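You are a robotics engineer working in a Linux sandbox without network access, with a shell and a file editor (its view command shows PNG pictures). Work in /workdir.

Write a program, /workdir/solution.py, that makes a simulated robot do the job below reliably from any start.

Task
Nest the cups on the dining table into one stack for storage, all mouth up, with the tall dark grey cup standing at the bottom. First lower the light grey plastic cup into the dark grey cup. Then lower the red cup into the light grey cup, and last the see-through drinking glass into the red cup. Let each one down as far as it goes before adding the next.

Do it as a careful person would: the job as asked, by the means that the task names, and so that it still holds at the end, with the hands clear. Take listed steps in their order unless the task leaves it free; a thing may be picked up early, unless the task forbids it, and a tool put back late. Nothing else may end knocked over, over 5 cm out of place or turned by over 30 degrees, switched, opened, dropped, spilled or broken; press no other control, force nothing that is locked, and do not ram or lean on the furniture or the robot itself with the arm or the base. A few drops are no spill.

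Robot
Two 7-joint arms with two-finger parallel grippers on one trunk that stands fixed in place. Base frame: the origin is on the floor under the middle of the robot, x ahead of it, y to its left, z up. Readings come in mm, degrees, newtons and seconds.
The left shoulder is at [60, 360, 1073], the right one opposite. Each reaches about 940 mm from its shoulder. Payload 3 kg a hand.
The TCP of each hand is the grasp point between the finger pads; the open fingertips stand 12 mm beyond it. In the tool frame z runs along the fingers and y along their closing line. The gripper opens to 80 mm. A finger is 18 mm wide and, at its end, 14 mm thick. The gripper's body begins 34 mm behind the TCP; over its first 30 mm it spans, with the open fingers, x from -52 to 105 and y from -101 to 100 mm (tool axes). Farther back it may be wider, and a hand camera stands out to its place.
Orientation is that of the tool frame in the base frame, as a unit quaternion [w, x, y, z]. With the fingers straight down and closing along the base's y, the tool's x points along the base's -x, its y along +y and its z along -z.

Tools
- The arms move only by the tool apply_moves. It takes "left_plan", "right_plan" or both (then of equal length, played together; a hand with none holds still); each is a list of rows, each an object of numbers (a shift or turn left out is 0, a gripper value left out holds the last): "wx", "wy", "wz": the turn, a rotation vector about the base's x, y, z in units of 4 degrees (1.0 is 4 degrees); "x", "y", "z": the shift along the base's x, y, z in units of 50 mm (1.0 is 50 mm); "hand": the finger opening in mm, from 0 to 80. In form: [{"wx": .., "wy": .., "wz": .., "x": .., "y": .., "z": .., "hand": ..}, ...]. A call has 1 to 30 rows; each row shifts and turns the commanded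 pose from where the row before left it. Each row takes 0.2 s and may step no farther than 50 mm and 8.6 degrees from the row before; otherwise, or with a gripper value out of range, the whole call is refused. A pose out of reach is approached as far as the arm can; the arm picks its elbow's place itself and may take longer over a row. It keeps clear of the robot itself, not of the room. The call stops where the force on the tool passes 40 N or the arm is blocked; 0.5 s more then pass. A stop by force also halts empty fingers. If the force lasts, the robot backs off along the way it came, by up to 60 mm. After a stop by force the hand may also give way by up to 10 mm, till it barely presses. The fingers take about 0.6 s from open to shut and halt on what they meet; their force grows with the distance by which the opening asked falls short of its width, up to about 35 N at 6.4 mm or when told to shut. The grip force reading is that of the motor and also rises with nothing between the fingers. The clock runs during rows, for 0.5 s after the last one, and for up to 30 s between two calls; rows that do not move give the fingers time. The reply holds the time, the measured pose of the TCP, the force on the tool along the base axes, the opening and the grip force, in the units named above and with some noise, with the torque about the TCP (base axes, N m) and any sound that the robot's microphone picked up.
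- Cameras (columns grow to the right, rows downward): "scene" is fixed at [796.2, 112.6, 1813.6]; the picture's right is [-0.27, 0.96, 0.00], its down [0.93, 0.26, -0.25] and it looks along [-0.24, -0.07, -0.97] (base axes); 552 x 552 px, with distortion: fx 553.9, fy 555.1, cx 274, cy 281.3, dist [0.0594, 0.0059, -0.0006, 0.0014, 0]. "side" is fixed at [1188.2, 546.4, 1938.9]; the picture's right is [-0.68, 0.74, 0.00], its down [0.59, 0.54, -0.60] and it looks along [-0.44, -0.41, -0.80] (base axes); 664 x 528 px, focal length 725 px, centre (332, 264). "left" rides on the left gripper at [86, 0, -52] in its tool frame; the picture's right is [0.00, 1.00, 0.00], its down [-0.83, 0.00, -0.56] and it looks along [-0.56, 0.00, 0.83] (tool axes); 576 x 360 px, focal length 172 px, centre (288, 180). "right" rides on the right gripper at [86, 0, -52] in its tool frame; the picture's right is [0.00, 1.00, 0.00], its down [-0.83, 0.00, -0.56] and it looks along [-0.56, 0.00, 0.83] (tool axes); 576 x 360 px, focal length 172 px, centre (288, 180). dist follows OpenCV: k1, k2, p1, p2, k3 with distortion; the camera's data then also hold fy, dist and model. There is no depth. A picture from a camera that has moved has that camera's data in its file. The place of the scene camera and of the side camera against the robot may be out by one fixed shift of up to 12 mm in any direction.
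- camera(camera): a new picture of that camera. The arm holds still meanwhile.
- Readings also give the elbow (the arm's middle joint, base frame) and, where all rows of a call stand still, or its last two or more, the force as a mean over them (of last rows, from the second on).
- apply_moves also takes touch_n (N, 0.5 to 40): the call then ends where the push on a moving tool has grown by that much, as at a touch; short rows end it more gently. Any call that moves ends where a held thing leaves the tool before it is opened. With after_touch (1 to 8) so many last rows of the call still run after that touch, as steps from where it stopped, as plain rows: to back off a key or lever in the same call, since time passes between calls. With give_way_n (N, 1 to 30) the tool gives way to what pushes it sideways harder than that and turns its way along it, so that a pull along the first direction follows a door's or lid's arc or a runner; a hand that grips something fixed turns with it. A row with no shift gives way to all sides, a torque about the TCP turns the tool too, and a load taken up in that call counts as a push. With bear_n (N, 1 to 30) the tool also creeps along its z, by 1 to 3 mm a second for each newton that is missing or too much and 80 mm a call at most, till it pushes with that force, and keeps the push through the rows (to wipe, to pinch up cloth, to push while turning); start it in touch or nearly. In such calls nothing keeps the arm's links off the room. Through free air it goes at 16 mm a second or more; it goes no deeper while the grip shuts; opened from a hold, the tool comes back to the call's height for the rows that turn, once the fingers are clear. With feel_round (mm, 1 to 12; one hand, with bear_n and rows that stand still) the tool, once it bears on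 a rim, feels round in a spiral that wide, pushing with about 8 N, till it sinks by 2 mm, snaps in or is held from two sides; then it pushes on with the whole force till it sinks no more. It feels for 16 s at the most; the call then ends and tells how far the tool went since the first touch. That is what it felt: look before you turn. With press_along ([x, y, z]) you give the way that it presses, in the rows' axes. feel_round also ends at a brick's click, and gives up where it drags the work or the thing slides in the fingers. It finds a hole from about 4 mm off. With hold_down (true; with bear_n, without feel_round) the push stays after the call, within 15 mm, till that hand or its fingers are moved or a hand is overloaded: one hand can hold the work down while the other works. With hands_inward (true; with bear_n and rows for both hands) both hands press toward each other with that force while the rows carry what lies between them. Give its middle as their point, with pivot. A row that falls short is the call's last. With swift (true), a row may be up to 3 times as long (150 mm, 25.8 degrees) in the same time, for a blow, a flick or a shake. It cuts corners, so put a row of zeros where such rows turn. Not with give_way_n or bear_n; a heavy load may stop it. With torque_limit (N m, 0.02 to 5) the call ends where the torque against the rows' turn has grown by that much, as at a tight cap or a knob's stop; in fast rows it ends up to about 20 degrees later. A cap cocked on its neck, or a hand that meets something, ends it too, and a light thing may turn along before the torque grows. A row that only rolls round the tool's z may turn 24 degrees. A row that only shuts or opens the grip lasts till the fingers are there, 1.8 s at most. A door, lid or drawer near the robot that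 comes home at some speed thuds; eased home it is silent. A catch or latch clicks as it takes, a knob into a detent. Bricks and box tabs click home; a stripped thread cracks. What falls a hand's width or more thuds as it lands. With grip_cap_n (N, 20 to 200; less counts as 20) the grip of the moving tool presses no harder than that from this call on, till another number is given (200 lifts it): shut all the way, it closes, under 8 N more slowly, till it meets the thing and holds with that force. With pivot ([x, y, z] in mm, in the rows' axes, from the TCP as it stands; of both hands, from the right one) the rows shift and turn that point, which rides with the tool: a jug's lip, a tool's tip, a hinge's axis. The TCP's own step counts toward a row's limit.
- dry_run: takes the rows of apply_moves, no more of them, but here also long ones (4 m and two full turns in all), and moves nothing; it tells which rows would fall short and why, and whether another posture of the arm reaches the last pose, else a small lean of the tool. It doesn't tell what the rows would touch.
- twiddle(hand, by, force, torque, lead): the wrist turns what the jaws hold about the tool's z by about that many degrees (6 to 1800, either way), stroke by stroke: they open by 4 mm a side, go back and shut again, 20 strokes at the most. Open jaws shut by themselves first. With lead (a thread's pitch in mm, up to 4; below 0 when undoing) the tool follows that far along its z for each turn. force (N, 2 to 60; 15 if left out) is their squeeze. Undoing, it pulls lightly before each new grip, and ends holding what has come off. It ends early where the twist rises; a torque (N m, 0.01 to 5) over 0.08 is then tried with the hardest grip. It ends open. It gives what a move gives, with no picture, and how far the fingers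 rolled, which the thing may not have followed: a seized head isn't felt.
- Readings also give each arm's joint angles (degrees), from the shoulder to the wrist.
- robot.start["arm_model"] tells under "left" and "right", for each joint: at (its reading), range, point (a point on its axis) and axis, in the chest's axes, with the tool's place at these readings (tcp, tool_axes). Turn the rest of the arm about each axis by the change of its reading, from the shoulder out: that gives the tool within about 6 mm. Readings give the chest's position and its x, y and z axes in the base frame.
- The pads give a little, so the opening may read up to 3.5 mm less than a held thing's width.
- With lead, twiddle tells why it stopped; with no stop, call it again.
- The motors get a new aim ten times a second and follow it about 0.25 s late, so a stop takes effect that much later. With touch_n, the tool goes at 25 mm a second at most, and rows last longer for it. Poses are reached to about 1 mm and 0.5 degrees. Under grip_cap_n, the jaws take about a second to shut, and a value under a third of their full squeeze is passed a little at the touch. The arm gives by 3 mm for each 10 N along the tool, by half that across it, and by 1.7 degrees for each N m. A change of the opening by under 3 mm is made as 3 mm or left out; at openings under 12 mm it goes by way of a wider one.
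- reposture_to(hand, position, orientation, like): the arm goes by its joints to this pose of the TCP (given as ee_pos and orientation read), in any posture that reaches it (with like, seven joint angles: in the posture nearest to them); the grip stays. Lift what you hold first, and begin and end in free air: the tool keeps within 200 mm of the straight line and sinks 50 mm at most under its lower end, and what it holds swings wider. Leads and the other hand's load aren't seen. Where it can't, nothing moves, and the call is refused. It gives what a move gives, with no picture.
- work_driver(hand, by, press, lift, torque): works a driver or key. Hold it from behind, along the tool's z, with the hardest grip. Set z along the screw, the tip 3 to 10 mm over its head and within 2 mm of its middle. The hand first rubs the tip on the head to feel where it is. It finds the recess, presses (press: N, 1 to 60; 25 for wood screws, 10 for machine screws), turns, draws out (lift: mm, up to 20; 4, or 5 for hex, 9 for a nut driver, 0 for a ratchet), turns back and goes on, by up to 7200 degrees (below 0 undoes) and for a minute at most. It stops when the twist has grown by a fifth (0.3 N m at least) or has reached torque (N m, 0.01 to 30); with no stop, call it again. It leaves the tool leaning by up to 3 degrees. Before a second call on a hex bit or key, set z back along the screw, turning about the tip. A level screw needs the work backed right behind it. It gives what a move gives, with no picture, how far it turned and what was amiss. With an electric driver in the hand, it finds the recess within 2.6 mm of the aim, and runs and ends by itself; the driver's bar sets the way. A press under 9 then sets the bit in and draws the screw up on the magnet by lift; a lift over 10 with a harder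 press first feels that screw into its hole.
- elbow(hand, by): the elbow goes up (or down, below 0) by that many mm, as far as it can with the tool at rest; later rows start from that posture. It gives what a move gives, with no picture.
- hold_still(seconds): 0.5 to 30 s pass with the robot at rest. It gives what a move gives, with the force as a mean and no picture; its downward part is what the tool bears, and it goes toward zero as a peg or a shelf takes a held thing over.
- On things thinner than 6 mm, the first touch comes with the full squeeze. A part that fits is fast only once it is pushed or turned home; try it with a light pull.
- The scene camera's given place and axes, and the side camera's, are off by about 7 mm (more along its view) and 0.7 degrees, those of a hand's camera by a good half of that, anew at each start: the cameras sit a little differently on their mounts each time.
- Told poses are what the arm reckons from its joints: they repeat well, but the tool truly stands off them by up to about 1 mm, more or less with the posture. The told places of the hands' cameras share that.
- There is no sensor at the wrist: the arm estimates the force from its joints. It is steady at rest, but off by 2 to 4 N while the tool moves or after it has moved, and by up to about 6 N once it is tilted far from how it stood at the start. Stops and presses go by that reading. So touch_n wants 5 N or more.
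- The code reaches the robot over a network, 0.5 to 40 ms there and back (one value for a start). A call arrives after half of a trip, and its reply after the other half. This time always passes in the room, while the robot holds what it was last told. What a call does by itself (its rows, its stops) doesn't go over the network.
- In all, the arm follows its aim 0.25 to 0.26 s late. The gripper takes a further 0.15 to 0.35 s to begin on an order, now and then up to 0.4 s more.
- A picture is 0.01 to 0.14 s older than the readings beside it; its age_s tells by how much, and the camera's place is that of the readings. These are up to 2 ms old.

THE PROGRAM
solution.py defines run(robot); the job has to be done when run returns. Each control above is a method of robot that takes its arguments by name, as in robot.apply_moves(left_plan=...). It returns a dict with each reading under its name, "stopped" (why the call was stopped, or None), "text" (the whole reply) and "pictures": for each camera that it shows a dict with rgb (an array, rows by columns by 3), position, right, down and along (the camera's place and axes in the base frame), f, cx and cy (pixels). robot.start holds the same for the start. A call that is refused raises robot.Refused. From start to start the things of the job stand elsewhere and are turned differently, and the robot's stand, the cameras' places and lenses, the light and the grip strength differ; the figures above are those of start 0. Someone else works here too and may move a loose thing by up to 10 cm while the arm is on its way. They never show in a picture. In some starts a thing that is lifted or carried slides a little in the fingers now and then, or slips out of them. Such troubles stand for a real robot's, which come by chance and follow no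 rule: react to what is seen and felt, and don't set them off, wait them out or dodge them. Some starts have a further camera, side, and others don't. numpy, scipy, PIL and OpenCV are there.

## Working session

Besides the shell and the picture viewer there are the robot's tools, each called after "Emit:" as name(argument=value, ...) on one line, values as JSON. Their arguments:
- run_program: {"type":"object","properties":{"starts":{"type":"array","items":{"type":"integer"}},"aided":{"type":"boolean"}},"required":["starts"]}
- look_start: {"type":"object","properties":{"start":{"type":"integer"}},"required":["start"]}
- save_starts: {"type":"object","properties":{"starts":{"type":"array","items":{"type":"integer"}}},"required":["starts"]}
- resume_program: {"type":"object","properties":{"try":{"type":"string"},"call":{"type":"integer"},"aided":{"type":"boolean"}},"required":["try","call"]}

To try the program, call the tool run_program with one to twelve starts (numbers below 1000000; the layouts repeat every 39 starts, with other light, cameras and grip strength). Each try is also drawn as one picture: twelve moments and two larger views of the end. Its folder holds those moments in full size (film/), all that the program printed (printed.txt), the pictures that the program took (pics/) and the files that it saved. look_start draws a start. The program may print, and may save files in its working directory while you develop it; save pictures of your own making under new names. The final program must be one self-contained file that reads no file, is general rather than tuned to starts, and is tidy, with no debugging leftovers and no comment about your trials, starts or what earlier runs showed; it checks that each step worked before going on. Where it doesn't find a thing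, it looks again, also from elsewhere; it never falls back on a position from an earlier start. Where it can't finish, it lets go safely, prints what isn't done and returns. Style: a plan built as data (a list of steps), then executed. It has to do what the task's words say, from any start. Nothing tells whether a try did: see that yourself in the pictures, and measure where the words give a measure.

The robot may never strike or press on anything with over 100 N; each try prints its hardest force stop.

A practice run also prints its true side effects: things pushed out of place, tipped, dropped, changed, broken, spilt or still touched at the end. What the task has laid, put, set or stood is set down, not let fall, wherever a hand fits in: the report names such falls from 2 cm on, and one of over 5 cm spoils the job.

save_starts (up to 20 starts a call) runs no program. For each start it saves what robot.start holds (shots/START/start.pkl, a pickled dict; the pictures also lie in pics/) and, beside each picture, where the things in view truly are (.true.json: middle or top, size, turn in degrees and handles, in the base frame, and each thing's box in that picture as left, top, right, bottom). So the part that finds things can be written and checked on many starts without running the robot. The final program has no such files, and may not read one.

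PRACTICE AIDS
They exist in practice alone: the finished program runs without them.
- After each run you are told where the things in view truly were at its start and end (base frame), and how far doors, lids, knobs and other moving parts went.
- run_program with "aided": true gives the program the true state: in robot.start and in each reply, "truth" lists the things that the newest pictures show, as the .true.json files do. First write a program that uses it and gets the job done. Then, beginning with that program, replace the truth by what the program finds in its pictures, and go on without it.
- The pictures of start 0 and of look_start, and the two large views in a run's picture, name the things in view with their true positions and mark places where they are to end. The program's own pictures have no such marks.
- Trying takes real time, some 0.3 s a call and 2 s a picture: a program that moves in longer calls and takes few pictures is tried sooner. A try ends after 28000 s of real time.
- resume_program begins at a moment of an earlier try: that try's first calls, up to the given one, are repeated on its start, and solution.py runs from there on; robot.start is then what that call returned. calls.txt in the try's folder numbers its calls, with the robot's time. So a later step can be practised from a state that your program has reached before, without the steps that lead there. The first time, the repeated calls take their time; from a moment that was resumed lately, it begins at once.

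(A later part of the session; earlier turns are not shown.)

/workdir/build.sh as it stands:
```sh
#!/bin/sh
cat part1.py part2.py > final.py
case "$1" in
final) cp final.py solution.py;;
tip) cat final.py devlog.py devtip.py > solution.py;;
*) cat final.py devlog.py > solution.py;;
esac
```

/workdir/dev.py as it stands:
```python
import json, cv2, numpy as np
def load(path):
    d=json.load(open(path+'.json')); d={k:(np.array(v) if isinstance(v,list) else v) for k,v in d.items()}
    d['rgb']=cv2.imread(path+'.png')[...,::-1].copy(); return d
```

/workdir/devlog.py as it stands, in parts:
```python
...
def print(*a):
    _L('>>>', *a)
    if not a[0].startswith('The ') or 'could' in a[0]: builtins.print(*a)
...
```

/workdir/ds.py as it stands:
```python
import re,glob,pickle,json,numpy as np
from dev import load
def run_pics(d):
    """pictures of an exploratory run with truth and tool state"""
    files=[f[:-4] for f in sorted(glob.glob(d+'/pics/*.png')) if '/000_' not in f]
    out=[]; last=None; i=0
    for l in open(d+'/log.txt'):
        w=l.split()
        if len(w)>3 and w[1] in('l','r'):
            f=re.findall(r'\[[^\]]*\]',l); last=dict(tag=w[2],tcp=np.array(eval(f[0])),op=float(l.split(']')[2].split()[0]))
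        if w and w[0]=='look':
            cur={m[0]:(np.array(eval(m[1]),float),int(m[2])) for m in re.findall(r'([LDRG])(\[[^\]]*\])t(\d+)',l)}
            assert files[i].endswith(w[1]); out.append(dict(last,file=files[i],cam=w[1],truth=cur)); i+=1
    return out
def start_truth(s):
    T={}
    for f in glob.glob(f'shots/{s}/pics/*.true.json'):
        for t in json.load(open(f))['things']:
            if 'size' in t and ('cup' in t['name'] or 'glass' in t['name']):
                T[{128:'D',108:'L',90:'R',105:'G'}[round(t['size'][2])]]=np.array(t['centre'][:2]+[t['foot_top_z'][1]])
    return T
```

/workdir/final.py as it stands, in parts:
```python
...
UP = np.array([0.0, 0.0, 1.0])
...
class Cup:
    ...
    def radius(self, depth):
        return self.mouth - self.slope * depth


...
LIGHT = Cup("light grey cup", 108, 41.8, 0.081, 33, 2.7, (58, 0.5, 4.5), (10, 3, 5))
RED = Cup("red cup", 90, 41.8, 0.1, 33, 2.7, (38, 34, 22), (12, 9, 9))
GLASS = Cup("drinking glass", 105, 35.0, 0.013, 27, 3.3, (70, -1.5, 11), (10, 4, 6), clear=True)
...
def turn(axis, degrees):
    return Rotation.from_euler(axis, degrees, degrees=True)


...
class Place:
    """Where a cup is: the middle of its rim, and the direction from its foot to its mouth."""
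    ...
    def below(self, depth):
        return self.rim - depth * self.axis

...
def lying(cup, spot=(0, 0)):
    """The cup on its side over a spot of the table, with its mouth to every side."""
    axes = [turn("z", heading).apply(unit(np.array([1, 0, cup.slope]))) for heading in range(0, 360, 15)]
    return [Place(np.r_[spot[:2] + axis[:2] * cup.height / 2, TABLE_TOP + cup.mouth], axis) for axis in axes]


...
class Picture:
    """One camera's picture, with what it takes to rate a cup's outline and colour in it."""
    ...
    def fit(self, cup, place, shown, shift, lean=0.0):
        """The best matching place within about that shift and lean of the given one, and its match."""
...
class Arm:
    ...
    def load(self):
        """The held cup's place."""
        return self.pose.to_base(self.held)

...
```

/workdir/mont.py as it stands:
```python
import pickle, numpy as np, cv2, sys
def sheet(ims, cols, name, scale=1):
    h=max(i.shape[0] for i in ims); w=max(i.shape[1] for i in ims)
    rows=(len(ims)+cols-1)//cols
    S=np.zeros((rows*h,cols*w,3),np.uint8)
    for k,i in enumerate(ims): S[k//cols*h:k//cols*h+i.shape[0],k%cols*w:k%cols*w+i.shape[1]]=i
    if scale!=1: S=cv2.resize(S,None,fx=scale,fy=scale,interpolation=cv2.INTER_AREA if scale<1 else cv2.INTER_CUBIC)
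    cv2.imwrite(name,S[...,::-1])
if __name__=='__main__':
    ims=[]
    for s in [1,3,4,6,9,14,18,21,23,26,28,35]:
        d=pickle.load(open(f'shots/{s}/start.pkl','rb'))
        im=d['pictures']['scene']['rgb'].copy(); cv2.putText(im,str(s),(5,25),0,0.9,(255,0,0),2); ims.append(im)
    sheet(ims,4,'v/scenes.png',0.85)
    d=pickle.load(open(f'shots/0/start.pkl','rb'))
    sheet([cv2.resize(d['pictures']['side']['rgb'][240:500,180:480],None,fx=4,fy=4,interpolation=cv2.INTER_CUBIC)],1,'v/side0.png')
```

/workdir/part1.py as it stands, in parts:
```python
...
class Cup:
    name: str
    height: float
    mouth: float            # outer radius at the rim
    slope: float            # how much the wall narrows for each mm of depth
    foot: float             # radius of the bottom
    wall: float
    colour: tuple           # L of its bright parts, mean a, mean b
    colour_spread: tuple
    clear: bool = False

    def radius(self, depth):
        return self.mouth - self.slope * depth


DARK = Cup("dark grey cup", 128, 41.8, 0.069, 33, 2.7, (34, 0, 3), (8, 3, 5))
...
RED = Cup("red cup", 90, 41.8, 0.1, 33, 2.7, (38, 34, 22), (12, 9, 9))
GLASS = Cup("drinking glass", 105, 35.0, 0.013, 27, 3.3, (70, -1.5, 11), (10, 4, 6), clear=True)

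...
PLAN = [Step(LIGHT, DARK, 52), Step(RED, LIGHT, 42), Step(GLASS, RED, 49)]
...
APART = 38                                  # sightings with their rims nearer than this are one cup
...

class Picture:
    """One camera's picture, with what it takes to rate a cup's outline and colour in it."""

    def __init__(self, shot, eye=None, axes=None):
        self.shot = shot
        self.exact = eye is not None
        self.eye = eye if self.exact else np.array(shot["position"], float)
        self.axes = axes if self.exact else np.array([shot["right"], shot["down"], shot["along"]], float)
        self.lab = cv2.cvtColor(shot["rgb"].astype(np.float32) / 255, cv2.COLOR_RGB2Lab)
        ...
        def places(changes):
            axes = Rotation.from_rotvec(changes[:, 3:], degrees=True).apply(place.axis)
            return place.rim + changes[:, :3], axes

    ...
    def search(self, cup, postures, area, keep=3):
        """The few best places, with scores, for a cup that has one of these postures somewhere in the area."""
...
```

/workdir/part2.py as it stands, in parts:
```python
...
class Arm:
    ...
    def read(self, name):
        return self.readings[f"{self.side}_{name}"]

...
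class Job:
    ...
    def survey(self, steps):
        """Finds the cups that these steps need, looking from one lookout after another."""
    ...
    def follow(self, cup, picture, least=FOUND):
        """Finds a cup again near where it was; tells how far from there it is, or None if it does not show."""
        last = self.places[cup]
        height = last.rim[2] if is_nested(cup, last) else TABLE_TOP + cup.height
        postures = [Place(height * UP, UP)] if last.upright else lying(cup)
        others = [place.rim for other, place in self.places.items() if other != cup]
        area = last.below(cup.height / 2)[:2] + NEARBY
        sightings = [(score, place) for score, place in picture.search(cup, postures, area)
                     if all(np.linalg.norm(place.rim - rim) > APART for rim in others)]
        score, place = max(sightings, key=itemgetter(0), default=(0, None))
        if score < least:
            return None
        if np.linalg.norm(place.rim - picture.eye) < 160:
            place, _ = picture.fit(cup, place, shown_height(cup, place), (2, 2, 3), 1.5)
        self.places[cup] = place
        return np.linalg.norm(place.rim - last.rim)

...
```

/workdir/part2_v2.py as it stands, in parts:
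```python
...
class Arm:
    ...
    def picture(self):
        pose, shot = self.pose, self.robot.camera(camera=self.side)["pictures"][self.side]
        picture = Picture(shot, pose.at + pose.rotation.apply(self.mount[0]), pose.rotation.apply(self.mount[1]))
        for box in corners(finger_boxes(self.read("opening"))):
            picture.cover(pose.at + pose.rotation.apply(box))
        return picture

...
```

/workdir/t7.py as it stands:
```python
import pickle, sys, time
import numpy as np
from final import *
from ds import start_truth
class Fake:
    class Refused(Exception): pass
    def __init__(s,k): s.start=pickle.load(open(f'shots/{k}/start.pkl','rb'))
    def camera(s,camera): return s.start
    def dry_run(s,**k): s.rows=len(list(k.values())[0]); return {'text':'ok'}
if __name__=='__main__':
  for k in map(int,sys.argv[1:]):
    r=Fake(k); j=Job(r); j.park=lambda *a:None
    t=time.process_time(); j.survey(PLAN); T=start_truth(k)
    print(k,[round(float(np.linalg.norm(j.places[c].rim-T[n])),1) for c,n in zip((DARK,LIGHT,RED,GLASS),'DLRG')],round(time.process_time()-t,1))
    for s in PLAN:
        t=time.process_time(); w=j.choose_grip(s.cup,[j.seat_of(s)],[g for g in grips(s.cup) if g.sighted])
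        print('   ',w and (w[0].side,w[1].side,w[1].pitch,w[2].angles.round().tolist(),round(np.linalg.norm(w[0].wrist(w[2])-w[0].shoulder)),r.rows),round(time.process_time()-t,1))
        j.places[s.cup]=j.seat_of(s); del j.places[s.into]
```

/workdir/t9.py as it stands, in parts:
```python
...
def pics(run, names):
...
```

```bash
cd /workdir && export OMP_NUM_THREADS=1 OPENBLAS_NUM_THREADS=1 && cat > t18.py <<'E'
from t9 import *
import re,pickle,collections
CUPS=dict(L=LIGHT,R=RED,G=GLASS)
G=collections.defaultdict(list)
for run in sorted(glob.glob('runs/00[7-9]*')+glob.glob('runs/01*')):
    files=[f for f in sorted(glob.glob(run+'/pics/*.png')) if '/000_' not in f]
    head={}
    for l in open(run+'/log.txt'):
        w=l.split()
        if len(w)>1 and w[1].startswith('look#'):
            for c,m,t in re.findall(r'([LRG])mid(\[[^\]]*\])t(\d+)',l):
                m=tuple(eval(m))
                if 780<m[2]<802 and 80<int(t)<100: G[run,c,m].append(int(files[int(w[1][5:])-1].split('/')[-1][:3]))
out=[]
for (run,c,m),ns in G.items():
    if len(ns)<2: continue
    ns=ns[:8]+[n for n in ns[8:] if glob.glob(f'{run}/pics/{n:03d}_[lr]*')][:6]
    P=pics(run,ns); cup=CUPS[c]; sc=[]
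    for pl in lying(cup,np.array(m)):
        f=[p.fit(cup,pl,cup.height,(3,3,0) if p.exact else (7,7,0),(0,0,6)) for p in P]; sc.append((sum(max(0,x[1]-.3) for x in f),pl,f))
    s,pl,f=max(sc,key=lambda x:x[0]); h=np.degrees(np.arctan2(pl.axis[1],pl.axis[0]))
    print(run,c,m,len(ns),round(h),round(s,2),round(sc[(round(h/15)+12)%24][0],2),[round(float(x[1]),2) for x in f],flush=True)
    out.append((run,c,m,ns,pl,[x[0] for x in f]))
pickle.dump(out,open('/tmp/lying.pkl','wb'))
E
timeout 570 python t18.py
```

```text
runs/008_start104 G (557.0, -714.0, 794.0) 7 -75 1.56 0.36 [0.0, 0.56, 0.65, 0.0, 0.7, 0.59, 0.55]
runs/008_start104 G (513.0, -612.0, 794.0) 5 -90 1.48 0.23 [0.7, 0.58, 0.56, 0.55, 0.59]
runs/008_start24 L (751.0, 46.0, 797.0) 7 -45 3.39 0.65 [0.94, 0.85, 0.85, 0.4, 0.87, 0.84, 0.74]
runs/008_start24 L (643.0, 118.0, 797.0) 4 -45 2.13 0.37 [0.93, 0.92, 0.79, 0.69]
runs/010_start117 G (837.0, 43.0, 796.0) 14 75 2.6 1.36 [0.58, 0.49, 0.4, 0.51, 0.71, 0.44, 0.71, 0.51, 0.5, 0.15, 0.3, 0.28, 0.56, 0.49]
runs/010_start119 G (848.0, -17.0, 794.0) 7 120 1.99 1.19 [0.63, 0.59, 0.6, 0.46, 0.73, 0.56, 0.52]
runs/011_start117 G (776.0, 49.0, 794.0) 14 150 3.49 2.17 [0.61, 0.57, 0.64, 0.63, 0.39, 0.64, 0.64, 0.64, 0.49, 0.6, 0.37, 0.48, 0.4, 0.59]
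runs/011_start119 G (853.0, -13.0, 794.0) 14 120 3.03 2.21 [0.64, 0.54, 0.59, 0.46, 0.51, 0.45, 0.11, 0.75, 0.51, 0.46, 0.6, 0.26, 0.51, 0.61]
```

```bash
cd /workdir && export OMP_NUM_THREADS=1 OPENBLAS_NUM_THREADS=1 && cat > t19.py <<'E'
import final
from t9 import *
import pickle,json
from ds import start_truth
def make(taper,footall,hidden,innerfl=1.0,innerrim=1.0):
  def outline(cup, rims, axes, eye, shown, count):
    rims, axes = rims[:, None], axes[:, None]
    sight = eye - rims
    above = (sight * axes).sum(-1, keepdims=True)
    reach = np.linalg.norm(sight - above * axes, axis=-1, keepdims=True) + 1e-9
    front = (sight - above * axes) / reach
    side = np.cross(axes, front)
    graze = np.arccos(np.clip((cup.mouth + cup.slope * above) / reach, -1, 1))
    flank = np.clip(1.5 * graze - 0.4, 0, 1)
    inside = np.clip(4 * above / reach, 0, 1)
    if cup.clear: inside = inside + hidden*np.clip(-4 * above / reach, 0, 1)
    under = np.clip(-4 * (above+cup.height) / reach, 0, 1)
    around = ((np.arange(count) + 0.5) / count * 2 * np.pi - np.pi)[None, :, None]
    facing = abs(around) < graze
    lines = []
    def ring(radius, depth, weight):
        out = np.cos(around) * front + np.sin(around) * side
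        lines.append((rims + radius * out - depth * axes, np.cross(axes, out) * radius * 2 * np.pi / count, weight))
    def flanks(d0,r0,d1,r1,n,w=1):
        slope=(r0-r1)/(d1-d0); t=((np.arange(n)+.5)/n)[None,:,None]
        graze = np.arccos(np.clip((r0 + slope * (above+d0)) / reach, -1, 1))
        for angle in (graze, -graze):
            out = np.cos(angle) * front + np.sin(angle) * side
            lines.append((rims + (r0+(r1-r0)*t) * out - (d0+(d1-d0)*t) * axes, (axes + slope * out) * (d1-d0) / n, w*np.clip(1.5 * graze - 0.4, 0, 1)))
    ring(cup.mouth, 0, np.maximum(facing, inside))
    ring(cup.mouth - cup.wall, 0, inside*innerrim)
    L=0.7*shown if cup.clear else 0.9*shown
    flanks(.04*shown,cup.radius(.04*shown),L,cup.radius(L),count//3)
    if cup.clear: flanks(.04*shown,cup.radius(.04*shown)-cup.wall,L,cup.radius(L)-cup.wall,count//3,innerfl)
    if shown == cup.height:
        if cup.clear and taper: flanks(80,34,105,27.5,count//8)
        ring(cup.foot+.5*cup.clear, cup.height, np.maximum(flank * (facing != (above < -cup.height)), under*footall))
    return [np.concatenate([np.broadcast_to(line[i], line[0].shape) for line in lines], 1) for i in range(3)]
  return outline
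D=[d for d in pickle.load(open('/tmp/lying.pkl','rb')) if d[1]=='G']
for run,ns,c,h in (('runs/007_start3',[112,113,114,115],(753,67,794),10),('runs/007_start24',[94,95,96,97],(943,-82,794),80)):
    ax=turn('z',h).apply([1,0,0.012]); pl=Place(np.array(c)+52*ax,ax); D.append((run,'G',c,ns,pl,[pl]*4))
items=[]
for run,c,m,ns,pl,fits in D:
    for p,f in zip(pics(run,ns),fits):
        if p.fit(GLASS,f,105,(4,4,0),(0,0,6))[1]>0.35: items.append((p,f,np.linalg.norm(p.eye-f.below(50))<330))
ups=[]
for k in range(0,39,2):
    s=pickle.load(open(f'shots/{k}/start.pkl','rb')); T=start_truth(k)
    for n,shot in s['pictures'].items(): ups.append((Picture(shot),Place(T['G'],UP)))
ups=[(p,pl) for p,pl in ups if p.fit(GLASS,pl,105,(8,8,0))[1]>0.35]
for args in eval(sys.argv[1]):
    final.outline=make(*args); R=[]
    for p,f,near in items:
        t=p.fit(GLASS,f,105,(3,3,0),(0,0,5))[1]
        ax=f.axis*(-1,-1,1); fl=p.fit(GLASS,Place(np.r_[f.below(105)[:2],f.rim[2]],ax),105,(6,6,0),(0,0,8))[1]
        R.append((t,fl,near))
    R=np.array(R); n=R[:,2]>0
    U=np.array([p.fit(GLASS,pl,105,(8,8,0))[1] for p,pl in ups])
    print(args,'near',np.percentile(R[n,0],[0,20,50]).round(2),'far',np.percentile(R[~n,0],[0,20,50]).round(2),'margin',np.percentile(R[:,0]-R[:,1],[0,10,50]).round(2),'up',np.percentile(U,[0,10,50]).round(2),flush=True)
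E
python t19.py "[(0,0,1),(1,0,1),(1,1,1),(1,1,0.3)]" > /tmp/a0 2>&1 & python t19.py "[(0,1,0.3),(1,1,0),(1,2,0.3),(1,1,0.3,0.5)]" > /tmp/a1 2>&1; wait; cat /tmp/a0 /tmp/a1
```

```text
(0, 0, 1) near [0.41 0.47 0.57] far [0.38 0.49 0.58] margin [-0.12  0.02  0.12] up [0.46 0.53 0.59]
(1, 0, 1) near [0.42 0.47 0.57] far [0.36 0.5  0.59] margin [-0.09  0.03  0.12] up [0.45 0.52 0.59]
(1, 1, 1) near [0.43 0.47 0.57] far [0.33 0.5  0.59] margin [-0.09  0.03  0.14] up [0.45 0.52 0.59]
(1, 1, 0.3) near [0.52 0.56 0.57] far [0.3  0.55 0.62] margin [-0.06  0.03  0.12] up [0.45 0.52 0.59]
(0, 1, 0.3) near [0.52 0.56 0.57] far [0.32 0.54 0.62] margin [-0.07  0.01  0.12] up [0.46 0.53 0.59]
(1, 1, 0) near [0.52 0.57 0.59] far [0.3  0.58 0.65] margin [-0.11 -0.01  0.09] up [0.45 0.52 0.59]
(1, 2, 0.3) near [0.52 0.56 0.58] far [0.28 0.54 0.62] margin [-0.03  0.04  0.13] up [0.45 0.52 0.59]
(1, 1, 0.3, 0.5) near [0.53 0.56 0.56] far [0.3  0.54 0.61] margin [-0.07  0.04  0.14] up [0.45 0.53 0.6 ]
```

```bash
cd /workdir && python - <<'E'
s=open('part1.py').read()
a=s.index("def outline("); b=s.index("class Picture:")
s=s[:a]+'''def outline(cup, rims, axes, eye, shown, count):
    """The lines that a cup shows to the eye, for many places at once: points, steps along them, weights."""
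    rims, axes = rims[:, None], axes[:, None]
    sight = eye - rims
    above = (sight * axes).sum(-1, keepdims=True)
    reach = np.linalg.norm(sight - above * axes, axis=-1, keepdims=True) + 1e-9
    front = (sight - above * axes) / reach
    side = np.cross(axes, front)
    around = ((np.arange(count) + 0.5) / count * 2 * np.pi - np.pi)[None, :, None]
    lines = []

    def graze(depth, radius, slope):
        """How far round from its front the line of sight grazes a cone, and how well its flanks show."""
        angle = np.arccos(np.clip((radius + slope * (above + depth)) / reach, -1, 1))
        return angle, np.clip(1.5 * angle - 0.4, 0, 1)

    def ring(depth, radius, weight):
        out = np.cos(around) * front + np.sin(around) * side
        lines.append((rims + radius * out - depth * axes, np.cross(axes, out) * radius * 2 * np.pi / count, weight))

    def flanks(depth, radius, slope, length, points):
        angle, weight = graze(depth, radius, slope)
        down = np.linspace(0.05 * length, length, points)[None, :, None]
        for sign in (1, -1):
            out = np.cos(angle) * front + sign * np.sin(angle) * side
            lines.append((rims + (radius - slope * down) * out - (depth + down) * axes,
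                          (axes + slope * out) * length / points, weight))

    angle, side_on = graze(0, cup.mouth, cup.slope)
    facing = abs(around) < angle
    into_mouth, onto_foot = (np.clip(4 * rise / reach, 0, 1) for rise in (above, -above - cup.height))
    inside = into_mouth + 0.3 * cup.clear * np.clip(-4 * above / reach, 0, 1)
    ring(0, cup.mouth, np.maximum(facing, inside))
    ring(0, cup.mouth - cup.wall, inside)
    for radius in (cup.mouth, cup.mouth - cup.wall)[:1 + cup.clear]:
        flanks(0, radius, cup.slope, (0.7 if cup.clear else 0.9) * shown, count // 3)
    if shown == cup.height:
        ring(cup.height, cup.foot, np.maximum(side_on * (facing != (above < -cup.height)), cup.clear * onto_foot))
        if cup.heel:
            knee = cup.height - cup.heel
            flanks(knee, cup.radius(knee), (cup.radius(knee) - cup.foot) / cup.heel, cup.heel, count // 8)
    return [np.concatenate([np.broadcast_to(line[i], line[0].shape) for line in lines], 1) for i in range(3)]


'''+s[b:]
def rep(a,b):
    global s
    assert s.count(a)==1,(s.count(a),a)
    s=s.replace(a,b)
rep('''    clear: bool = False
''','''    clear: bool = False
    heel: float = 0.0       # height of a lowest part that draws in more steeply
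''')
rep("105, 35.0, 0.013, 27, 3.3, (70, -1.5, 11), (10, 4, 6), clear=True)","105, 35.0, 0.013, 27.5, 3.3, (70, -1.5, 11), (10, 4, 6), clear=True, heel=25)")
open('part1.py','w').write(s)
s=open('part2.py').read()
rep('''        sightings = [(score, place) for score, place in picture.search(cup, postures, area)
                     if all(np.linalg.norm(place.rim - rim) > APART for rim in others)]
        score, place = max(sightings, key=itemgetter(0), default=(0, None))
        if score < least:
            return None
''','''        sightings = [(score + 0.08 * (np.linalg.norm(place.rim - last.rim) < 10), place)
                     for score, place in picture.search(cup, postures, area)
                     if all(np.linalg.norm(place.rim - rim) > APART for rim in others)]
        score, place = max(sightings, key=itemgetter(0), default=(0, None))
        if score < least:
            return None
''')
open('part2.py','w').write(s)
E
./build.sh tip; grep -h "follow" -B1 runs/00[89]*/log.txt runs/010*/log.txt | grep -A1 " sc " | paste - - - 2>/dev/null | head -0; export OMP_NUM_THREADS=1 OPENBLAS_NUM_THREADS=1; cat > t20.py <<'E'
from t7 import *
bad=0
for k in range(int(sys.argv[1]),39,2):
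    r=Fake(k); j=Job(r); j.park=lambda *a:None; j.travel=lambda *a:None
    j.survey(PLAN); T=start_truth(k)
    print(k,j.surveys,[round(float(np.linalg.norm(j.places[c].rim-T[n])),1) for c,n in zip((DARK,LIGHT,RED,GLASS),'DLRG')],end=' | ',flush=True)
E
python t20.py 0 > /tmp/a0 2>&1 & python t20.py 1 > /tmp/a1 2>&1; wait; cat /tmp/a0 /tmp/a1
```

```text
0 1 [2.7, 5.5, 2.9, 4.6] | 2 1 [2.6, 1.7, 2.3, 2.6] | 4 1 [0.4, 1.2, 3.2, 2.2] | 6 1 [3.8, 5.1, 4.9, 6.0] | 8 1 [1.2, 10.8, 7.8, 12.8] | 10 1 [0.3, 1.2, 4.6, 1.8] | 12 1 [1.8, 1.6, 2.5, 1.8] | 14 1 [1.6, 2.0, 1.6, 3.5] | 16 1 [1.7, 3.2, 2.7, 1.4] | 18 1 [5.1, 6.9, 1.6, 3.3] | 20 1 [1.7, 5.7, 4.3, 9.4] | 22 1 [1.6, 2.0, 2.5, 4.2] | 24 1 [1.5, 6.5, 2.5, 5.4] | 26 1 [0.7, 4.0, 3.2, 6.1] | 28 1 [3.0, 2.0, 2.3, 4.6] | 30 1 [3.6, 2.2, 5.2, 7.6] | 32 1 [0.6, 3.8, 4.5, 3.7] | 34 1 [2.2, 4.7, 2.3, 4.1] | 36 1 [0.7, 3.3, 2.3, 6.8] | 38 1 [2.1, 6.5, 6.1, 6.7] | 1 1 [2.0, 0.7, 2.3, 0.4] | 3 1 [3.1, 2.3, 2.1, 4.9] | 5 1 [2.4, 2.7, 2.3, 4.5] | 7 1 [1.6, 6.7, 2.3, 1.8] | 9 1 [0.8, 1.6, 2.8, 2.6] | 11 1 [5.6, 6.4, 4.2, 8.3] | 13 1 [0.6, 1.9, 2.0, 1.6] | 15 1 [1.2, 2.4, 4.4, 5.8] | 17 1 [2.0, 1.2, 0.6, 1.4] | 19 1 [0.2, 5.7, 3.4, 0.9] | 21 1 [3.9, 5.0, 4.7, 1.7] | 23 1 [5.2, 5.8, 6.1, 6.0] | 25 1 [1.3, 1.5, 3.3, 0.7] | 27 1 [1.9, 2.2, 2.3, 2.7] | 29 1 [1.8, 5.2, 4.8, 9.6] | 31 1 [7.6, 4.3, 10.9, 6.4] | 33 1 [2.0, 1.9, 4.6, 1.3] | 35 1 [0.9, 1.7, 3.4, 5.9] | 37 1 [1.8, 2.8, 3.7, 8.6] | 
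```

Emit:
run_program(starts=[117,119], aided=true)

```text
start 117: the program ran to its end; ended at 323 s after 180 calls; force stops 0; side effects: none; picture: runs/012_start117/film.png
truly, at the start (base frame, mm): plastic cup middle [714.0, 23.0, 814.0], turned -61.0 degrees; tall plastic cup middle [573.0, 78.0, 824.0], turned 160.0 degrees; plastic cup middle [803.0, 235.0, 805.0], turned -17.0 degrees; drinking glass middle [809.0, -50.0, 813.0], turned 107.0 degrees; bottle cap middle [450.0, 148.0, 767.0], turned 135.0 degrees
truly, at the end (base frame, mm): plastic cup middle [574.0, 78.0, 885.0], turned -55.0 degrees; tall plastic cup middle [574.0, 78.0, 824.0], turned 157.0 degrees; plastic cup middle [574.0, 78.0, 935.0], turned -23.0 degrees; drinking glass middle [574.0, 78.0, 977.0], turned 91.0 degrees
truly, parts that move: keyboard delete key slides from 0 (shut) to 2 (open) mm: -0 at the start, -0 to -0 on the way, -0 at the end; keyboard zero key slides from 0 (shut) to 2 (open) mm: -0 at the start, -0 to -0 on the way, -0 at the end; keyboard nine key slides from 0 (shut) to 2 (open) mm: -0 at the start, -0 to -0 on the way, -0 at the end; keyboard p key slides from 0 (shut) to 2 (open) mm: -0 at the start, -0 to -0 on the way, -0 at the end; keyboard enter key slides from 0 (shut) to 2 (open) mm: -0 at the start, -0 to -0 on the way, -0 at the end; keyboard eight key slides from 0 (shut) to 2 (open) mm: -0 at the start, -0 to -0 on the way, -0 at the end; keyboard o key slides from 0 (shut) to 2 (open) mm: -0 at the start, -0 to -0 on the way, -0 at the end; keyboard seven key slides from 0 (shut) to 2 (open) mm: -0 at the start, -0 to -0 on the way, -0 at the end
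tip drinking glass 144
undone 0

start 119: the program ran to its end; ended at 524 s after 277 calls; force stops 0; side effects: none; picture: runs/012_start119/film.png
truly, at the start (base frame, mm): plastic cup middle [709.0, 79.0, 814.0], turned 53.0 degrees; tall plastic cup middle [592.0, 126.0, 824.0], turned 135.0 degrees; plastic cup middle [803.0, 216.0, 805.0], turned 123.0 degrees; drinking glass middle [899.0, -113.0, 813.0], turned 102.0 degrees; lid middle [770.0, 405.0, 816.0], turned 135.0 degrees; modelling clay tub middle [770.0, 405.0, 789.0], turned 135.0 degrees; charging cable middle [685.0, 434.0, 740.0]; bottle cap middle [485.0, 183.0, 767.0], turned 135.0 degrees
truly, at the end (base frame, mm): plastic cup middle [590.0, 126.0, 885.0], turned 57.0 degrees; tall plastic cup middle [590.0, 126.0, 824.0], turned 135.0 degrees; plastic cup middle [591.0, 127.0, 935.0], turned 57.0 degrees; drinking glass middle [590.0, 126.0, 977.0], turned 166.0 degrees
truly, parts that move: keyboard delete key slides from 0 (shut) to 2 (open) mm: -0 at the start, -0 to -0 on the way, -0 at the end; keyboard zero key slides from 0 (shut) to 2 (open) mm: -0 at the start, -0 to -0 on the way, -0 at the end; keyboard nine key slides from 0 (shut) to 2 (open) mm: -0 at the start, -0 to -0 on the way, -0 at the end; keyboard enter key slides from 0 (shut) to 2 (open) mm: -0 at the start, -0 to -0 on the way, -0 at the end; keyboard p key slides from 0 (shut) to 2 (open) mm: -0 at the start, -0 to -0 on the way, -0 at the end; keyboard eight key slides from 0 (shut) to 2 (open) mm: -0 at the start, -0 to -0 on the way, -0 at the end; keyboard seven key slides from 0 (shut) to 2 (open) mm: -0 at the start, -0 to -0 on the way, -0 at the end; keyboard six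 key slides from 0 (shut) to 2 (open) mm: -0 at the start, -0 to -0 on the way, -0 at the end
tip drinking glass 109
undone 0
```

```bash
cd /workdir && ./build.sh && tail -3 solution.py && df -h . | tail -1
```

```text
    _log = open('log.txt', 'w')
    try: _run(_Proxy(robot))
    except Exception: _L(traceback.format_exc()); raise
/dev/vda        252G  2.6G   79G   4% /
```

Emit:
run_program(starts=[200,201,202,203,204,205,206,207,208,209,210,211])

```text
start 200: the program ran to its end; ended at 154 s after 103 calls; force stops 0; side effects: none; picture: runs/013_start200/film.png
truly, at the start (base frame, mm): plastic cup middle [668.0, 66.0, 814.0], turned 94.0 degrees; tall plastic cup middle [529.0, 115.0, 824.0], turned -139.0 degrees; plastic cup middle [682.0, 238.0, 805.0], turned 14.0 degrees; drinking glass middle [851.0, -170.0, 813.0], turned -45.0 degrees; lid middle [699.0, 405.0, 816.0], turned 135.0 degrees; bottle cap middle [415.0, 183.0, 767.0], turned 135.0 degrees
truly, at the end (base frame, mm): plastic cup middle [529.0, 114.0, 884.0], turned 78.0 degrees; tall plastic cup middle [529.0, 114.0, 824.0], turned -142.0 degrees; plastic cup middle [529.0, 114.0, 936.0], turned 11.0 degrees; drinking glass middle [529.0, 115.0, 978.0], turned -56.0 degrees
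truly, parts that move: keyboard delete key slides from 0 (shut) to 2 (open) mm: -0 at the start, -0 to -0 on the way, -0 at the end; keyboard zero key slides from 0 (shut) to 2 (open) mm: -0 at the start, -0 to -0 on the way, -0 at the end; keyboard nine key slides from 0 (shut) to 2 (open) mm: -0 at the start, -0 to -0 on the way, -0 at the end; keyboard p key slides from 0 (shut) to 2 (open) mm: -0 at the start, -0 to -0 on the way, -0 at the end; keyboard enter key slides from 0 (shut) to 2 (open) mm: -0 at the start, -0 to -0 on the way, -0 at the end; keyboard eight key slides from 0 (shut) to 2 (open) mm: -0 at the start, -0 to -0 on the way, -0 at the end; keyboard five key slides from 0 (shut) to 2 (open) mm: -0 at the start, -0 to -0 on the way, -0 at the end; keyboard six key slides from 0 (shut) to 2 (open) mm: -0 at the start, -0 to -0 on the way, -0 at the end

start 201: the program ran to its end; ended at 155 s after 106 calls; force stops 0; side effects: none; picture: runs/013_start201/film.png
truly, at the start (base frame, mm): plastic cup middle [700.0, 133.0, 814.0], turned 60.0 degrees; tall plastic cup middle [550.0, 197.0, 824.0], turned -40.0 degrees; plastic cup middle [709.0, 313.0, 805.0], turned -32.0 degrees; drinking glass middle [738.0, -9.0, 813.0], turned -27.0 degrees; bottle cap middle [415.0, 254.0, 767.0], turned 135.0 degrees
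truly, at the end (base frame, mm): plastic cup middle [550.0, 197.0, 883.0], turned 72.0 degrees; tall plastic cup middle [550.0, 197.0, 824.0], turned -40.0 degrees; plastic cup middle [551.0, 197.0, 934.0], turned -34.0 degrees; drinking glass middle [551.0, 198.0, 975.0], turned -16.0 degrees
truly, parts that move: keyboard delete key slides from 0 (shut) to 2 (open) mm: -0 at the start, -0 to -0 on the way, -0 at the end; keyboard zero key slides from 0 (shut) to 2 (open) mm: -0 at the start, -0 to -0 on the way, -0 at the end; keyboard enter key slides from 0 (shut) to 2 (open) mm: -0 at the start, -0 to -0 on the way, -0 at the end; keyboard shift key slides from 0 (shut) to 2 (open) mm: -0 at the start, -0 to -0 on the way, -0 at the end; keyboard right key slides from 0 (shut) to 2 (open) mm: -0 at the start, -0 to -0 on the way, -0 at the end; keyboard nine key slides from 0 (shut) to 2 (open) mm: -0 at the start, -0 to -0 on the way, -0 at the end; keyboard p key slides from 0 (shut) to 2 (open) mm: -0 at the start, -0 to -0 on the way, -0 at the end; keyboard eight key slides from 0 (shut) to 2 (open) mm: -0 at the start, -0 to -0 on the way, -0 at the end

start 202: the program ran to its end; ended at 147 s after 98 calls; force stops 0; side effects: none; picture: runs/013_start202/film.png
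truly, at the start (base frame, mm): plastic cup middle [704.0, 82.0, 814.0], turned -178.0 degrees; tall plastic cup middle [533.0, 143.0, 824.0], turned -125.0 degrees; plastic cup middle [742.0, 310.0, 805.0], turned 140.0 degrees; drinking glass middle [803.0, -74.0, 813.0], turned 121.0 degrees; lid middle [699.0, 405.0, 816.0], turned 135.0 degrees
truly, at the end (base frame, mm): plastic cup middle [532.0, 144.0, 885.0], turned 169.0 degrees; tall plastic cup middle [532.0, 144.0, 824.0], turned -123.0 degrees; plastic cup middle [532.0, 144.0, 936.0], turned 93.0 degrees; drinking glass middle [532.0, 144.0, 978.0], turned 87.0 degrees
truly, parts that move: keyboard delete key slides from 0 (shut) to 2 (open) mm: -0 at the start, -0 to -0 on the way, -0 at the end; keyboard zero key slides from 0 (shut) to 2 (open) mm: -0 at the start, -0 to -0 on the way, -0 at the end; keyboard enter key slides from 0 (shut) to 2 (open) mm: -0 at the start, -0 to -0 on the way, -0 at the end; keyboard shift key slides from 0 (shut) to 2 (open) mm: -0 at the start, -0 to -0 on the way, -0 at the end; keyboard nine key slides from 0 (shut) to 2 (open) mm: -0 at the start, -0 to -0 on the way, -0 at the end; keyboard p key slides from 0 (shut) to 2 (open) mm: -0 at the start, -0 to -0 on the way, -0 at the end; keyboard eight key slides from 0 (shut) to 2 (open) mm: -0 at the start, -0 to -0 on the way, -0 at the end; keyboard o key slides from 0 (shut) to 2 (open) mm: -0 at the start, -0 to -0 on the way, -0 at the end

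start 203: the program ran to its end; ended at 169 s after 109 calls; force stops 0; side effects: none; picture: runs/013_start203/film.png
truly, at the start (base frame, mm): plastic cup middle [754.0, 33.0, 814.0], turned -133.0 degrees; tall plastic cup middle [548.0, 87.0, 824.0], turned 63.0 degrees; plastic cup middle [771.0, 233.0, 805.0], turned -119.0 degrees; drinking glass middle [791.0, -114.0, 813.0], turned 76.0 degrees; lid middle [735.0, 370.0, 816.0], turned 135.0 degrees; bottle cap middle [450.0, 148.0, 767.0], turned 135.0 degrees; modelling clay tub middle [735.0, 370.0, 789.0], turned 135.0 degrees; charging cable middle [650.0, 399.0, 740.0]
truly, at the end (base frame, mm): plastic cup middle [550.0, 90.0, 884.0], turned -151.0 degrees; tall plastic cup middle [550.0, 90.0, 824.0], turned 61.0 degrees; plastic cup middle [550.0, 90.0, 936.0], turned -120.0 degrees; drinking glass middle [550.0, 90.0, 978.0], turned 55.0 degrees
truly, parts that move: keyboard delete key slides from 0 (shut) to 2 (open) mm: -0 at the start, -0 to -0 on the way, -0 at the end; keyboard zero key slides from 0 (shut) to 2 (open) mm: -0 at the start, -0 to -0 on the way, -0 at the end; keyboard nine key slides from 0 (shut) to 2 (open) mm: -0 at the start, -0 to -0 on the way, -0 at the end; keyboard p key slides from 0 (shut) to 2 (open) mm: -0 at the start, -0 to -0 on the way, -0 at the end; keyboard eight key slides from 0 (shut) to 2 (open) mm: -0 at the start, -0 to -0 on the way, -0 at the end; keyboard enter key slides from 0 (shut) to 2 (open) mm: -0 at the start, -0 to -0 on the way, -0 at the end; keyboard seven key slides from 0 (shut) to 2 (open) mm: -0 at the start, -0 to -0 on the way, -0 at the end; keyboard six key slides from 0 (shut) to 2 (open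) mm: -0 at the start, -0 to -0 on the way, -0 at the end

start 204: the program ran to its end; ended at 142 s after 101 calls; force stops 0; side effects: none; picture: runs/013_start204/film.png
truly, at the start (base frame, mm): plastic cup middle [567.0, 52.0, 814.0], turned 53.0 degrees; tall plastic cup middle [465.0, 119.0, 824.0], turned 104.0 degrees; plastic cup middle [688.0, 281.0, 805.0], turned -93.0 degrees; drinking glass middle [747.0, -124.0, 813.0], turned 35.0 degrees; lid middle [629.0, 405.0, 816.0], turned 135.0 degrees; modelling clay tub middle [629.0, 405.0, 789.0], turned 135.0 degrees; door key middle [745.0, 91.0, 762.0], turned 145.0 degrees; charging cable middle [543.0, 434.0, 740.0]; screwdriver middle [777.0, 123.0, 771.0], turned -97.0 degrees; bottle cap middle [344.0, 183.0, 767.0], turned 135.0 degrees
truly, at the end (base frame, mm): plastic cup middle [467.0, 121.0, 885.0], turned 34.0 degrees; tall plastic cup middle [467.0, 121.0, 824.0], turned 105.0 degrees; plastic cup middle [468.0, 121.0, 936.0], turned -105.0 degrees; drinking glass middle [468.0, 121.0, 978.0], turned 54.0 degrees; lid middle [629.0, 405.0, 816.0], turned 135.0 degrees
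truly, parts that move: keyboard delete key slides from 0 (shut) to 2 (open) mm: -0 at the start, -0 to -0 on the way, -0 at the end; keyboard zero key slides from 0 (shut) to 2 (open) mm: -0 at the start, -0 to -0 on the way, -0 at the end; keyboard nine key slides from 0 (shut) to 2 (open) mm: -0 at the start, -0 to -0 on the way, -0 at the end; keyboard p key slides from 0 (shut) to 2 (open) mm: -0 at the start, -0 to -0 on the way, -0 at the end; keyboard enter key slides from 0 (shut) to 2 (open) mm: -0 at the start, -0 to -0 on the way, -0 at the end; keyboard eight key slides from 0 (shut) to 2 (open) mm: -0 at the start, -0 to -0 on the way, -0 at the end; keyboard shift key slides from 0 (shut) to 2 (open) mm: -0 at the start, -0 to -0 on the way, -0 at the end; keyboard right key slides from 0 (shut) to 2 (open) mm: -0 at the start, -0 to -0 on the way, -0 at the end

start 205: the program ran to its end; ended at 142 s after 98 calls; force stops 0; side effects: none; picture: runs/013_start205/film.png
truly, at the start (base frame, mm): plastic cup middle [664.0, 45.0, 814.0], turned 135.0 degrees; tall plastic cup middle [536.0, 109.0, 824.0], turned -36.0 degrees; plastic cup middle [747.0, 238.0, 805.0], turned -145.0 degrees; drinking glass middle [820.0, -69.0, 813.0], turned 127.0 degrees; bottle cap middle [415.0, 183.0, 767.0], turned 135.0 degrees; lid middle [699.0, 405.0, 816.0], turned 135.0 degrees; modelling clay tub middle [699.0, 405.0, 789.0], turned 135.0 degrees; charging cable middle [614.0, 434.0, 740.0]
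truly, at the end (base frame, mm): plastic cup middle [538.0, 110.0, 885.0], turned 138.0 degrees; tall plastic cup middle [538.0, 110.0, 824.0], turned -38.0 degrees; plastic cup middle [538.0, 110.0, 936.0], turned -155.0 degrees; drinking glass middle [538.0, 110.0, 978.0], turned 103.0 degrees
truly, parts that move: keyboard delete key slides from 0 (shut) to 2 (open) mm: -0 at the start, -0 to -0 on the way, -0 at the end; keyboard zero key slides from 0 (shut) to 2 (open) mm: -0 at the start, -0 to -0 on the way, -0 at the end; keyboard nine key slides from 0 (shut) to 2 (open) mm: -0 at the start, -0 to -0 on the way, -0 at the end; keyboard p key slides from 0 (shut) to 2 (open) mm: -0 at the start, -0 to -0 on the way, -0 at the end; keyboard eight key slides from 0 (shut) to 2 (open) mm: -0 at the start, -0 to -0 on the way, -0 at the end; keyboard enter key slides from 0 (shut) to 2 (open) mm: -0 at the start, -0 to -0 on the way, -0 at the end; keyboard o key slides from 0 (shut) to 2 (open) mm: -0 at the start, -0 to -0 on the way, -0 at the end; keyboard shift key slides from 0 (shut) to 2 (open) mm: -0 at the start, -0 to -0 on the way, -0 at the end

start 206: the program ran to its end; ended at 147 s after 99 calls; force stops 0; side effects: none; picture: runs/013_start206/film.png
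truly, at the start (base frame, mm): plastic cup middle [684.0, 105.0, 814.0], turned 76.0 degrees; tall plastic cup middle [557.0, 161.0, 824.0], turned 135.0 degrees; plastic cup middle [764.0, 306.0, 805.0], turned 58.0 degrees; drinking glass middle [809.0, 18.0, 813.0], turned -45.0 degrees; lid middle [735.0, 440.0, 816.0], turned 135.0 degrees; modelling clay tub middle [735.0, 440.0, 789.0], turned 135.0 degrees; charging cable middle [650.0, 470.0, 740.0]; bottle cap middle [450.0, 219.0, 767.0], turned 135.0 degrees
truly, at the end (base frame, mm): plastic cup middle [557.0, 161.0, 885.0], turned 95.0 degrees; tall plastic cup middle [557.0, 161.0, 824.0], turned 135.0 degrees; plastic cup middle [557.0, 161.0, 935.0], turned 26.0 degrees; drinking glass middle [557.0, 161.0, 978.0], turned -104.0 degrees
truly, parts that move: keyboard delete key slides from 0 (shut) to 2 (open) mm: -0 at the start, -0 to -0 on the way, -0 at the end; keyboard zero key slides from 0 (shut) to 2 (open) mm: -0 at the start, -0 to -0 on the way, -0 at the end; keyboard nine key slides from 0 (shut) to 2 (open) mm: -0 at the start, -0 to -0 on the way, -0 at the end; keyboard p key slides from 0 (shut) to 2 (open) mm: -0 at the start, -0 to -0 on the way, -0 at the end; keyboard enter key slides from 0 (shut) to 2 (open) mm: -0 at the start, -0 to -0 on the way, -0 at the end; keyboard eight key slides from 0 (shut) to 2 (open) mm: -0 at the start, -0 to -0 on the way, -0 at the end; keyboard seven key slides from 0 (shut) to 2 (open) mm: -0 at the start, -0 to -0 on the way, -0 at the end; keyboard o key slides from 0 (shut) to 2 (open) mm: -0 at the start, -0 to -0 on the way, -0 at the end

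start 207: the program ran to its end; ended at 368 s after 204 calls; force stops 0; side effects: none; picture: runs/013_start207/film.png
truly, at the start (base frame, mm): plastic cup middle [600.0, 71.0, 814.0], turned 25.0 degrees; tall plastic cup middle [486.0, 161.0, 824.0], turned 135.0 degrees; plastic cup middle [676.0, 218.0, 805.0], turned 133.0 degrees; drinking glass middle [775.0, 16.0, 813.0], turned -9.0 degrees; lid middle [664.0, 440.0, 816.0], turned 135.0 degrees; modelling clay tub middle [664.0, 440.0, 789.0], turned 135.0 degrees
truly, at the end (base frame, mm): plastic cup middle [487.0, 164.0, 884.0], turned 34.0 degrees; tall plastic cup middle [487.0, 164.0, 824.0], turned 138.0 degrees; plastic cup middle [487.0, 164.0, 935.0], turned 138.0 degrees; drinking glass middle [487.0, 164.0, 977.0], turned 143.0 degrees; lid middle [664.0, 440.0, 816.0], turned 135.0 degrees
truly, parts that move: keyboard delete key slides from 0 (shut) to 2 (open) mm: -0 at the start, -0 to -0 on the way, -0 at the end; keyboard zero key slides from 0 (shut) to 2 (open) mm: -0 at the start, -0 to -0 on the way, -0 at the end; keyboard nine key slides from 0 (shut) to 2 (open) mm: -0 at the start, -0 to -0 on the way, -0 at the end; keyboard p key slides from 0 (shut) to 2 (open) mm: -0 at the start, -0 to -0 on the way, -0 at the end; keyboard eight key slides from 0 (shut) to 2 (open) mm: -0 at the start, -0 to -0 on the way, -0 at the end; keyboard enter key slides from 0 (shut) to 2 (open) mm: -0 at the start, -0 to -0 on the way, -0 at the end; keyboard seven key slides from 0 (shut) to 2 (open) mm: -0 at the start, -0 to -0 on the way, -0 at the end; keyboard o key slides from 0 (shut) to 2 (open) mm: -0 at the start, -0 to -0 on the way, -0 at the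 end
Setback: the drinking glass is no longer between the fingers.
Setback: the drinking glass is no longer between the fingers.

start 208: the program ran to its end; ended at 150 s after 102 calls; force stops 0; side effects: none; picture: runs/013_start208/film.png
truly, at the start (base frame, mm): plastic cup middle [721.0, 105.0, 814.0], turned -141.0 degrees; tall plastic cup middle [551.0, 149.0, 824.0], turned -41.0 degrees; plastic cup middle [735.0, 260.0, 805.0], turned 46.0 degrees; drinking glass middle [768.0, -3.0, 813.0], turned -67.0 degrees; lid middle [735.0, 440.0, 816.0], turned 135.0 degrees; bottle cap middle [450.0, 219.0, 767.0], turned 135.0 degrees; charging cable middle [650.0, 470.0, 740.0]; modelling clay tub middle [735.0, 440.0, 789.0], turned 135.0 degrees
truly, at the end (base frame, mm): plastic cup middle [551.0, 148.0, 886.0], turned -151.0 degrees; tall plastic cup middle [551.0, 148.0, 824.0], turned -38.0 degrees; plastic cup middle [551.0, 148.0, 937.0], turned 34.0 degrees; drinking glass middle [551.0, 148.0, 979.0], turned -96.0 degrees
truly, parts that move: keyboard delete key slides from 0 (shut) to 2 (open) mm: -0 at the start, -0 to -0 on the way, -0 at the end; keyboard zero key slides from 0 (shut) to 2 (open) mm: -0 at the start, -0 to -0 on the way, -0 at the end; keyboard nine key slides from 0 (shut) to 2 (open) mm: -0 at the start, -0 to -0 on the way, -0 at the end; keyboard enter key slides from 0 (shut) to 2 (open) mm: -0 at the start, -0 to -0 on the way, -0 at the end; keyboard p key slides from 0 (shut) to 2 (open) mm: -0 at the start, -0 to -0 on the way, -0 at the end; keyboard eight key slides from 0 (shut) to 2 (open) mm: -0 at the start, -0 to -0 on the way, -0 at the end; keyboard shift key slides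 from 0 (shut) to 2 (open) mm: -0 at the start, -0 to -0 on the way, -0 at the end; keyboard seven key slides from 0 (shut) to 2 (open) mm: -0 at the start, -0 to -0 on the way, -0 at the end

start 209: the program ran to its end; ended at 151 s after 103 calls; force stops 0; side effects: none; picture: runs/013_start209/film.png
truly, at the start (base frame, mm): plastic cup middle [617.0, 57.0, 814.0], turned -25.0 degrees; tall plastic cup middle [451.0, 126.0, 824.0], turned 135.0 degrees; plastic cup middle [636.0, 240.0, 805.0], turned 7.0 degrees; drinking glass middle [698.0, -36.0, 813.0], turned 166.0 degrees; lid middle [629.0, 405.0, 816.0], turned 135.0 degrees; modelling clay tub middle [629.0, 405.0, 789.0], turned 135.0 degrees
truly, at the end (base frame, mm): plastic cup middle [450.0, 129.0, 884.0], turned -12.0 degrees; tall plastic cup middle [450.0, 129.0, 824.0], turned 137.0 degrees; plastic cup middle [450.0, 129.0, 935.0], turned -14.0 degrees; drinking glass middle [450.0, 129.0, 977.0], turned -169.0 degrees; lid middle [629.0, 405.0, 816.0], turned 135.0 degrees
truly, parts that move: keyboard delete key slides from 0 (shut) to 2 (open) mm: -0 at the start, -0 to -0 on the way, -0 at the end; keyboard enter key slides from 0 (shut) to 2 (open) mm: -0 at the start, -0 to -0 on the way, -0 at the end; keyboard shift key slides from 0 (shut) to 2 (open) mm: -0 at the start, -0 to -0 on the way, -0 at the end; keyboard zero key slides from 0 (shut) to 2 (open) mm: -0 at the start, -0 to -0 on the way, -0 at the end; keyboard nine key slides from 0 (shut) to 2 (open) mm: -0 at the start, -0 to -0 on the way, -0 at the end; keyboard p key slides from 0 (shut) to 2 (open) mm: -0 at the start, -0 to -0 on the way, -0 at the end; keyboard eight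 key slides from 0 (shut) to 2 (open) mm: -0 at the start, -0 to -0 on the way, -0 at the end; keyboard o key slides from 0 (shut) to 2 (open) mm: -0 at the start, -0 to -0 on the way, -0 at the end

start 210: the program ran to its end; ended at 141 s after 96 calls; force stops 0; side effects: none; picture: runs/013_start210/film.png
truly, at the start (base frame, mm): plastic cup middle [683.0, 117.0, 814.0], turned 128.0 degrees; tall plastic cup middle [573.0, 180.0, 824.0], turned 19.0 degrees; plastic cup middle [752.0, 315.0, 805.0], turned -25.0 degrees; drinking glass middle [785.0, 40.0, 813.0], turned 152.0 degrees; bottle cap middle [450.0, 219.0, 767.0], turned 135.0 degrees; lid middle [735.0, 440.0, 816.0], turned 135.0 degrees
truly, at the end (base frame, mm): plastic cup middle [573.0, 183.0, 885.0], turned 132.0 degrees; tall plastic cup middle [573.0, 183.0, 824.0], turned 23.0 degrees; plastic cup middle [574.0, 183.0, 935.0], turned -44.0 degrees; drinking glass middle [574.0, 183.0, 977.0], turned 122.0 degrees
truly, parts that move: keyboard delete key slides from 0 (shut) to 2 (open) mm: -0 at the start, -0 to -0 on the way, -0 at the end; keyboard zero key slides from 0 (shut) to 2 (open) mm: -0 at the start, -0 to -0 on the way, -0 at the end; keyboard nine key slides from 0 (shut) to 2 (open) mm: -0 at the start, -0 to -0 on the way, -0 at the end; keyboard enter key slides from 0 (shut) to 2 (open) mm: -0 at the start, -0 to -0 on the way, -0 at the end; keyboard p key slides from 0 (shut) to 2 (open) mm: -0 at the start, -0 to -0 on the way, -0 at the end; keyboard eight key slides from 0 (shut) to 2 (open) mm: -0 at the start, -0 to -0 on the way, -0 at the end; keyboard seven key slides from 0 (shut) to 2 (open) mm: -0 at the start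, -0 to -0 on the way, -0 at the end; keyboard o key slides from 0 (shut) to 2 (open) mm: -0 at the start, -0 to -0 on the way, -0 at the end

start 211: the program ran to its end; ended at 154 s after 102 calls; force stops 0; side effects: none; picture: runs/013_start211/film.png
truly, at the start (base frame, mm): plastic cup middle [643.0, 33.0, 814.0], turned 105.0 degrees; tall plastic cup middle [521.0, 126.0, 824.0], turned 135.0 degrees; plastic cup middle [737.0, 308.0, 805.0], turned -56.0 degrees; drinking glass middle [864.0, -160.0, 813.0], turned -118.0 degrees; lid middle [699.0, 405.0, 816.0], turned 135.0 degrees; modelling clay tub middle [699.0, 405.0, 789.0], turned 135.0 degrees; bottle cap middle [415.0, 183.0, 767.0], turned 135.0 degrees; charging cable middle [614.0, 434.0, 740.0]
truly, at the end (base frame, mm): plastic cup middle [523.0, 128.0, 884.0], turned 108.0 degrees; tall plastic cup middle [523.0, 128.0, 824.0], turned 139.0 degrees; plastic cup middle [523.0, 128.0, 936.0], turned -73.0 degrees; drinking glass middle [524.0, 128.0, 978.0], turned -133.0 degrees
truly, parts that move: keyboard delete key slides from 0 (shut) to 2 (open) mm: -0 at the start, -0 to -0 on the way, -0 at the end; keyboard zero key slides from 0 (shut) to 2 (open) mm: -0 at the start, -0 to -0 on the way, -0 at the end; keyboard nine key slides from 0 (shut) to 2 (open) mm: -0 at the start, -0 to -0 on the way, -0 at the end; keyboard p key slides from 0 (shut) to 2 (open) mm: -0 at the start, -0 to -0 on the way, -0 at the end; keyboard eight key slides from 0 (shut) to 2 (open) mm: -0 at the start, -0 to -0 on the way, -0 at the end; keyboard enter key slides from 0 (shut) to 2 (open) mm: -0 at the start, -0 to -0 on the way, -0 at the end; keyboard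 seven key slides from 0 (shut) to 2 (open) mm: -0 at the start, -0 to -0 on the way, -0 at the end; keyboard o key slides from 0 (shut) to 2 (open) mm: -0 at the start, -0 to -0 on the way, -0 at the end
```

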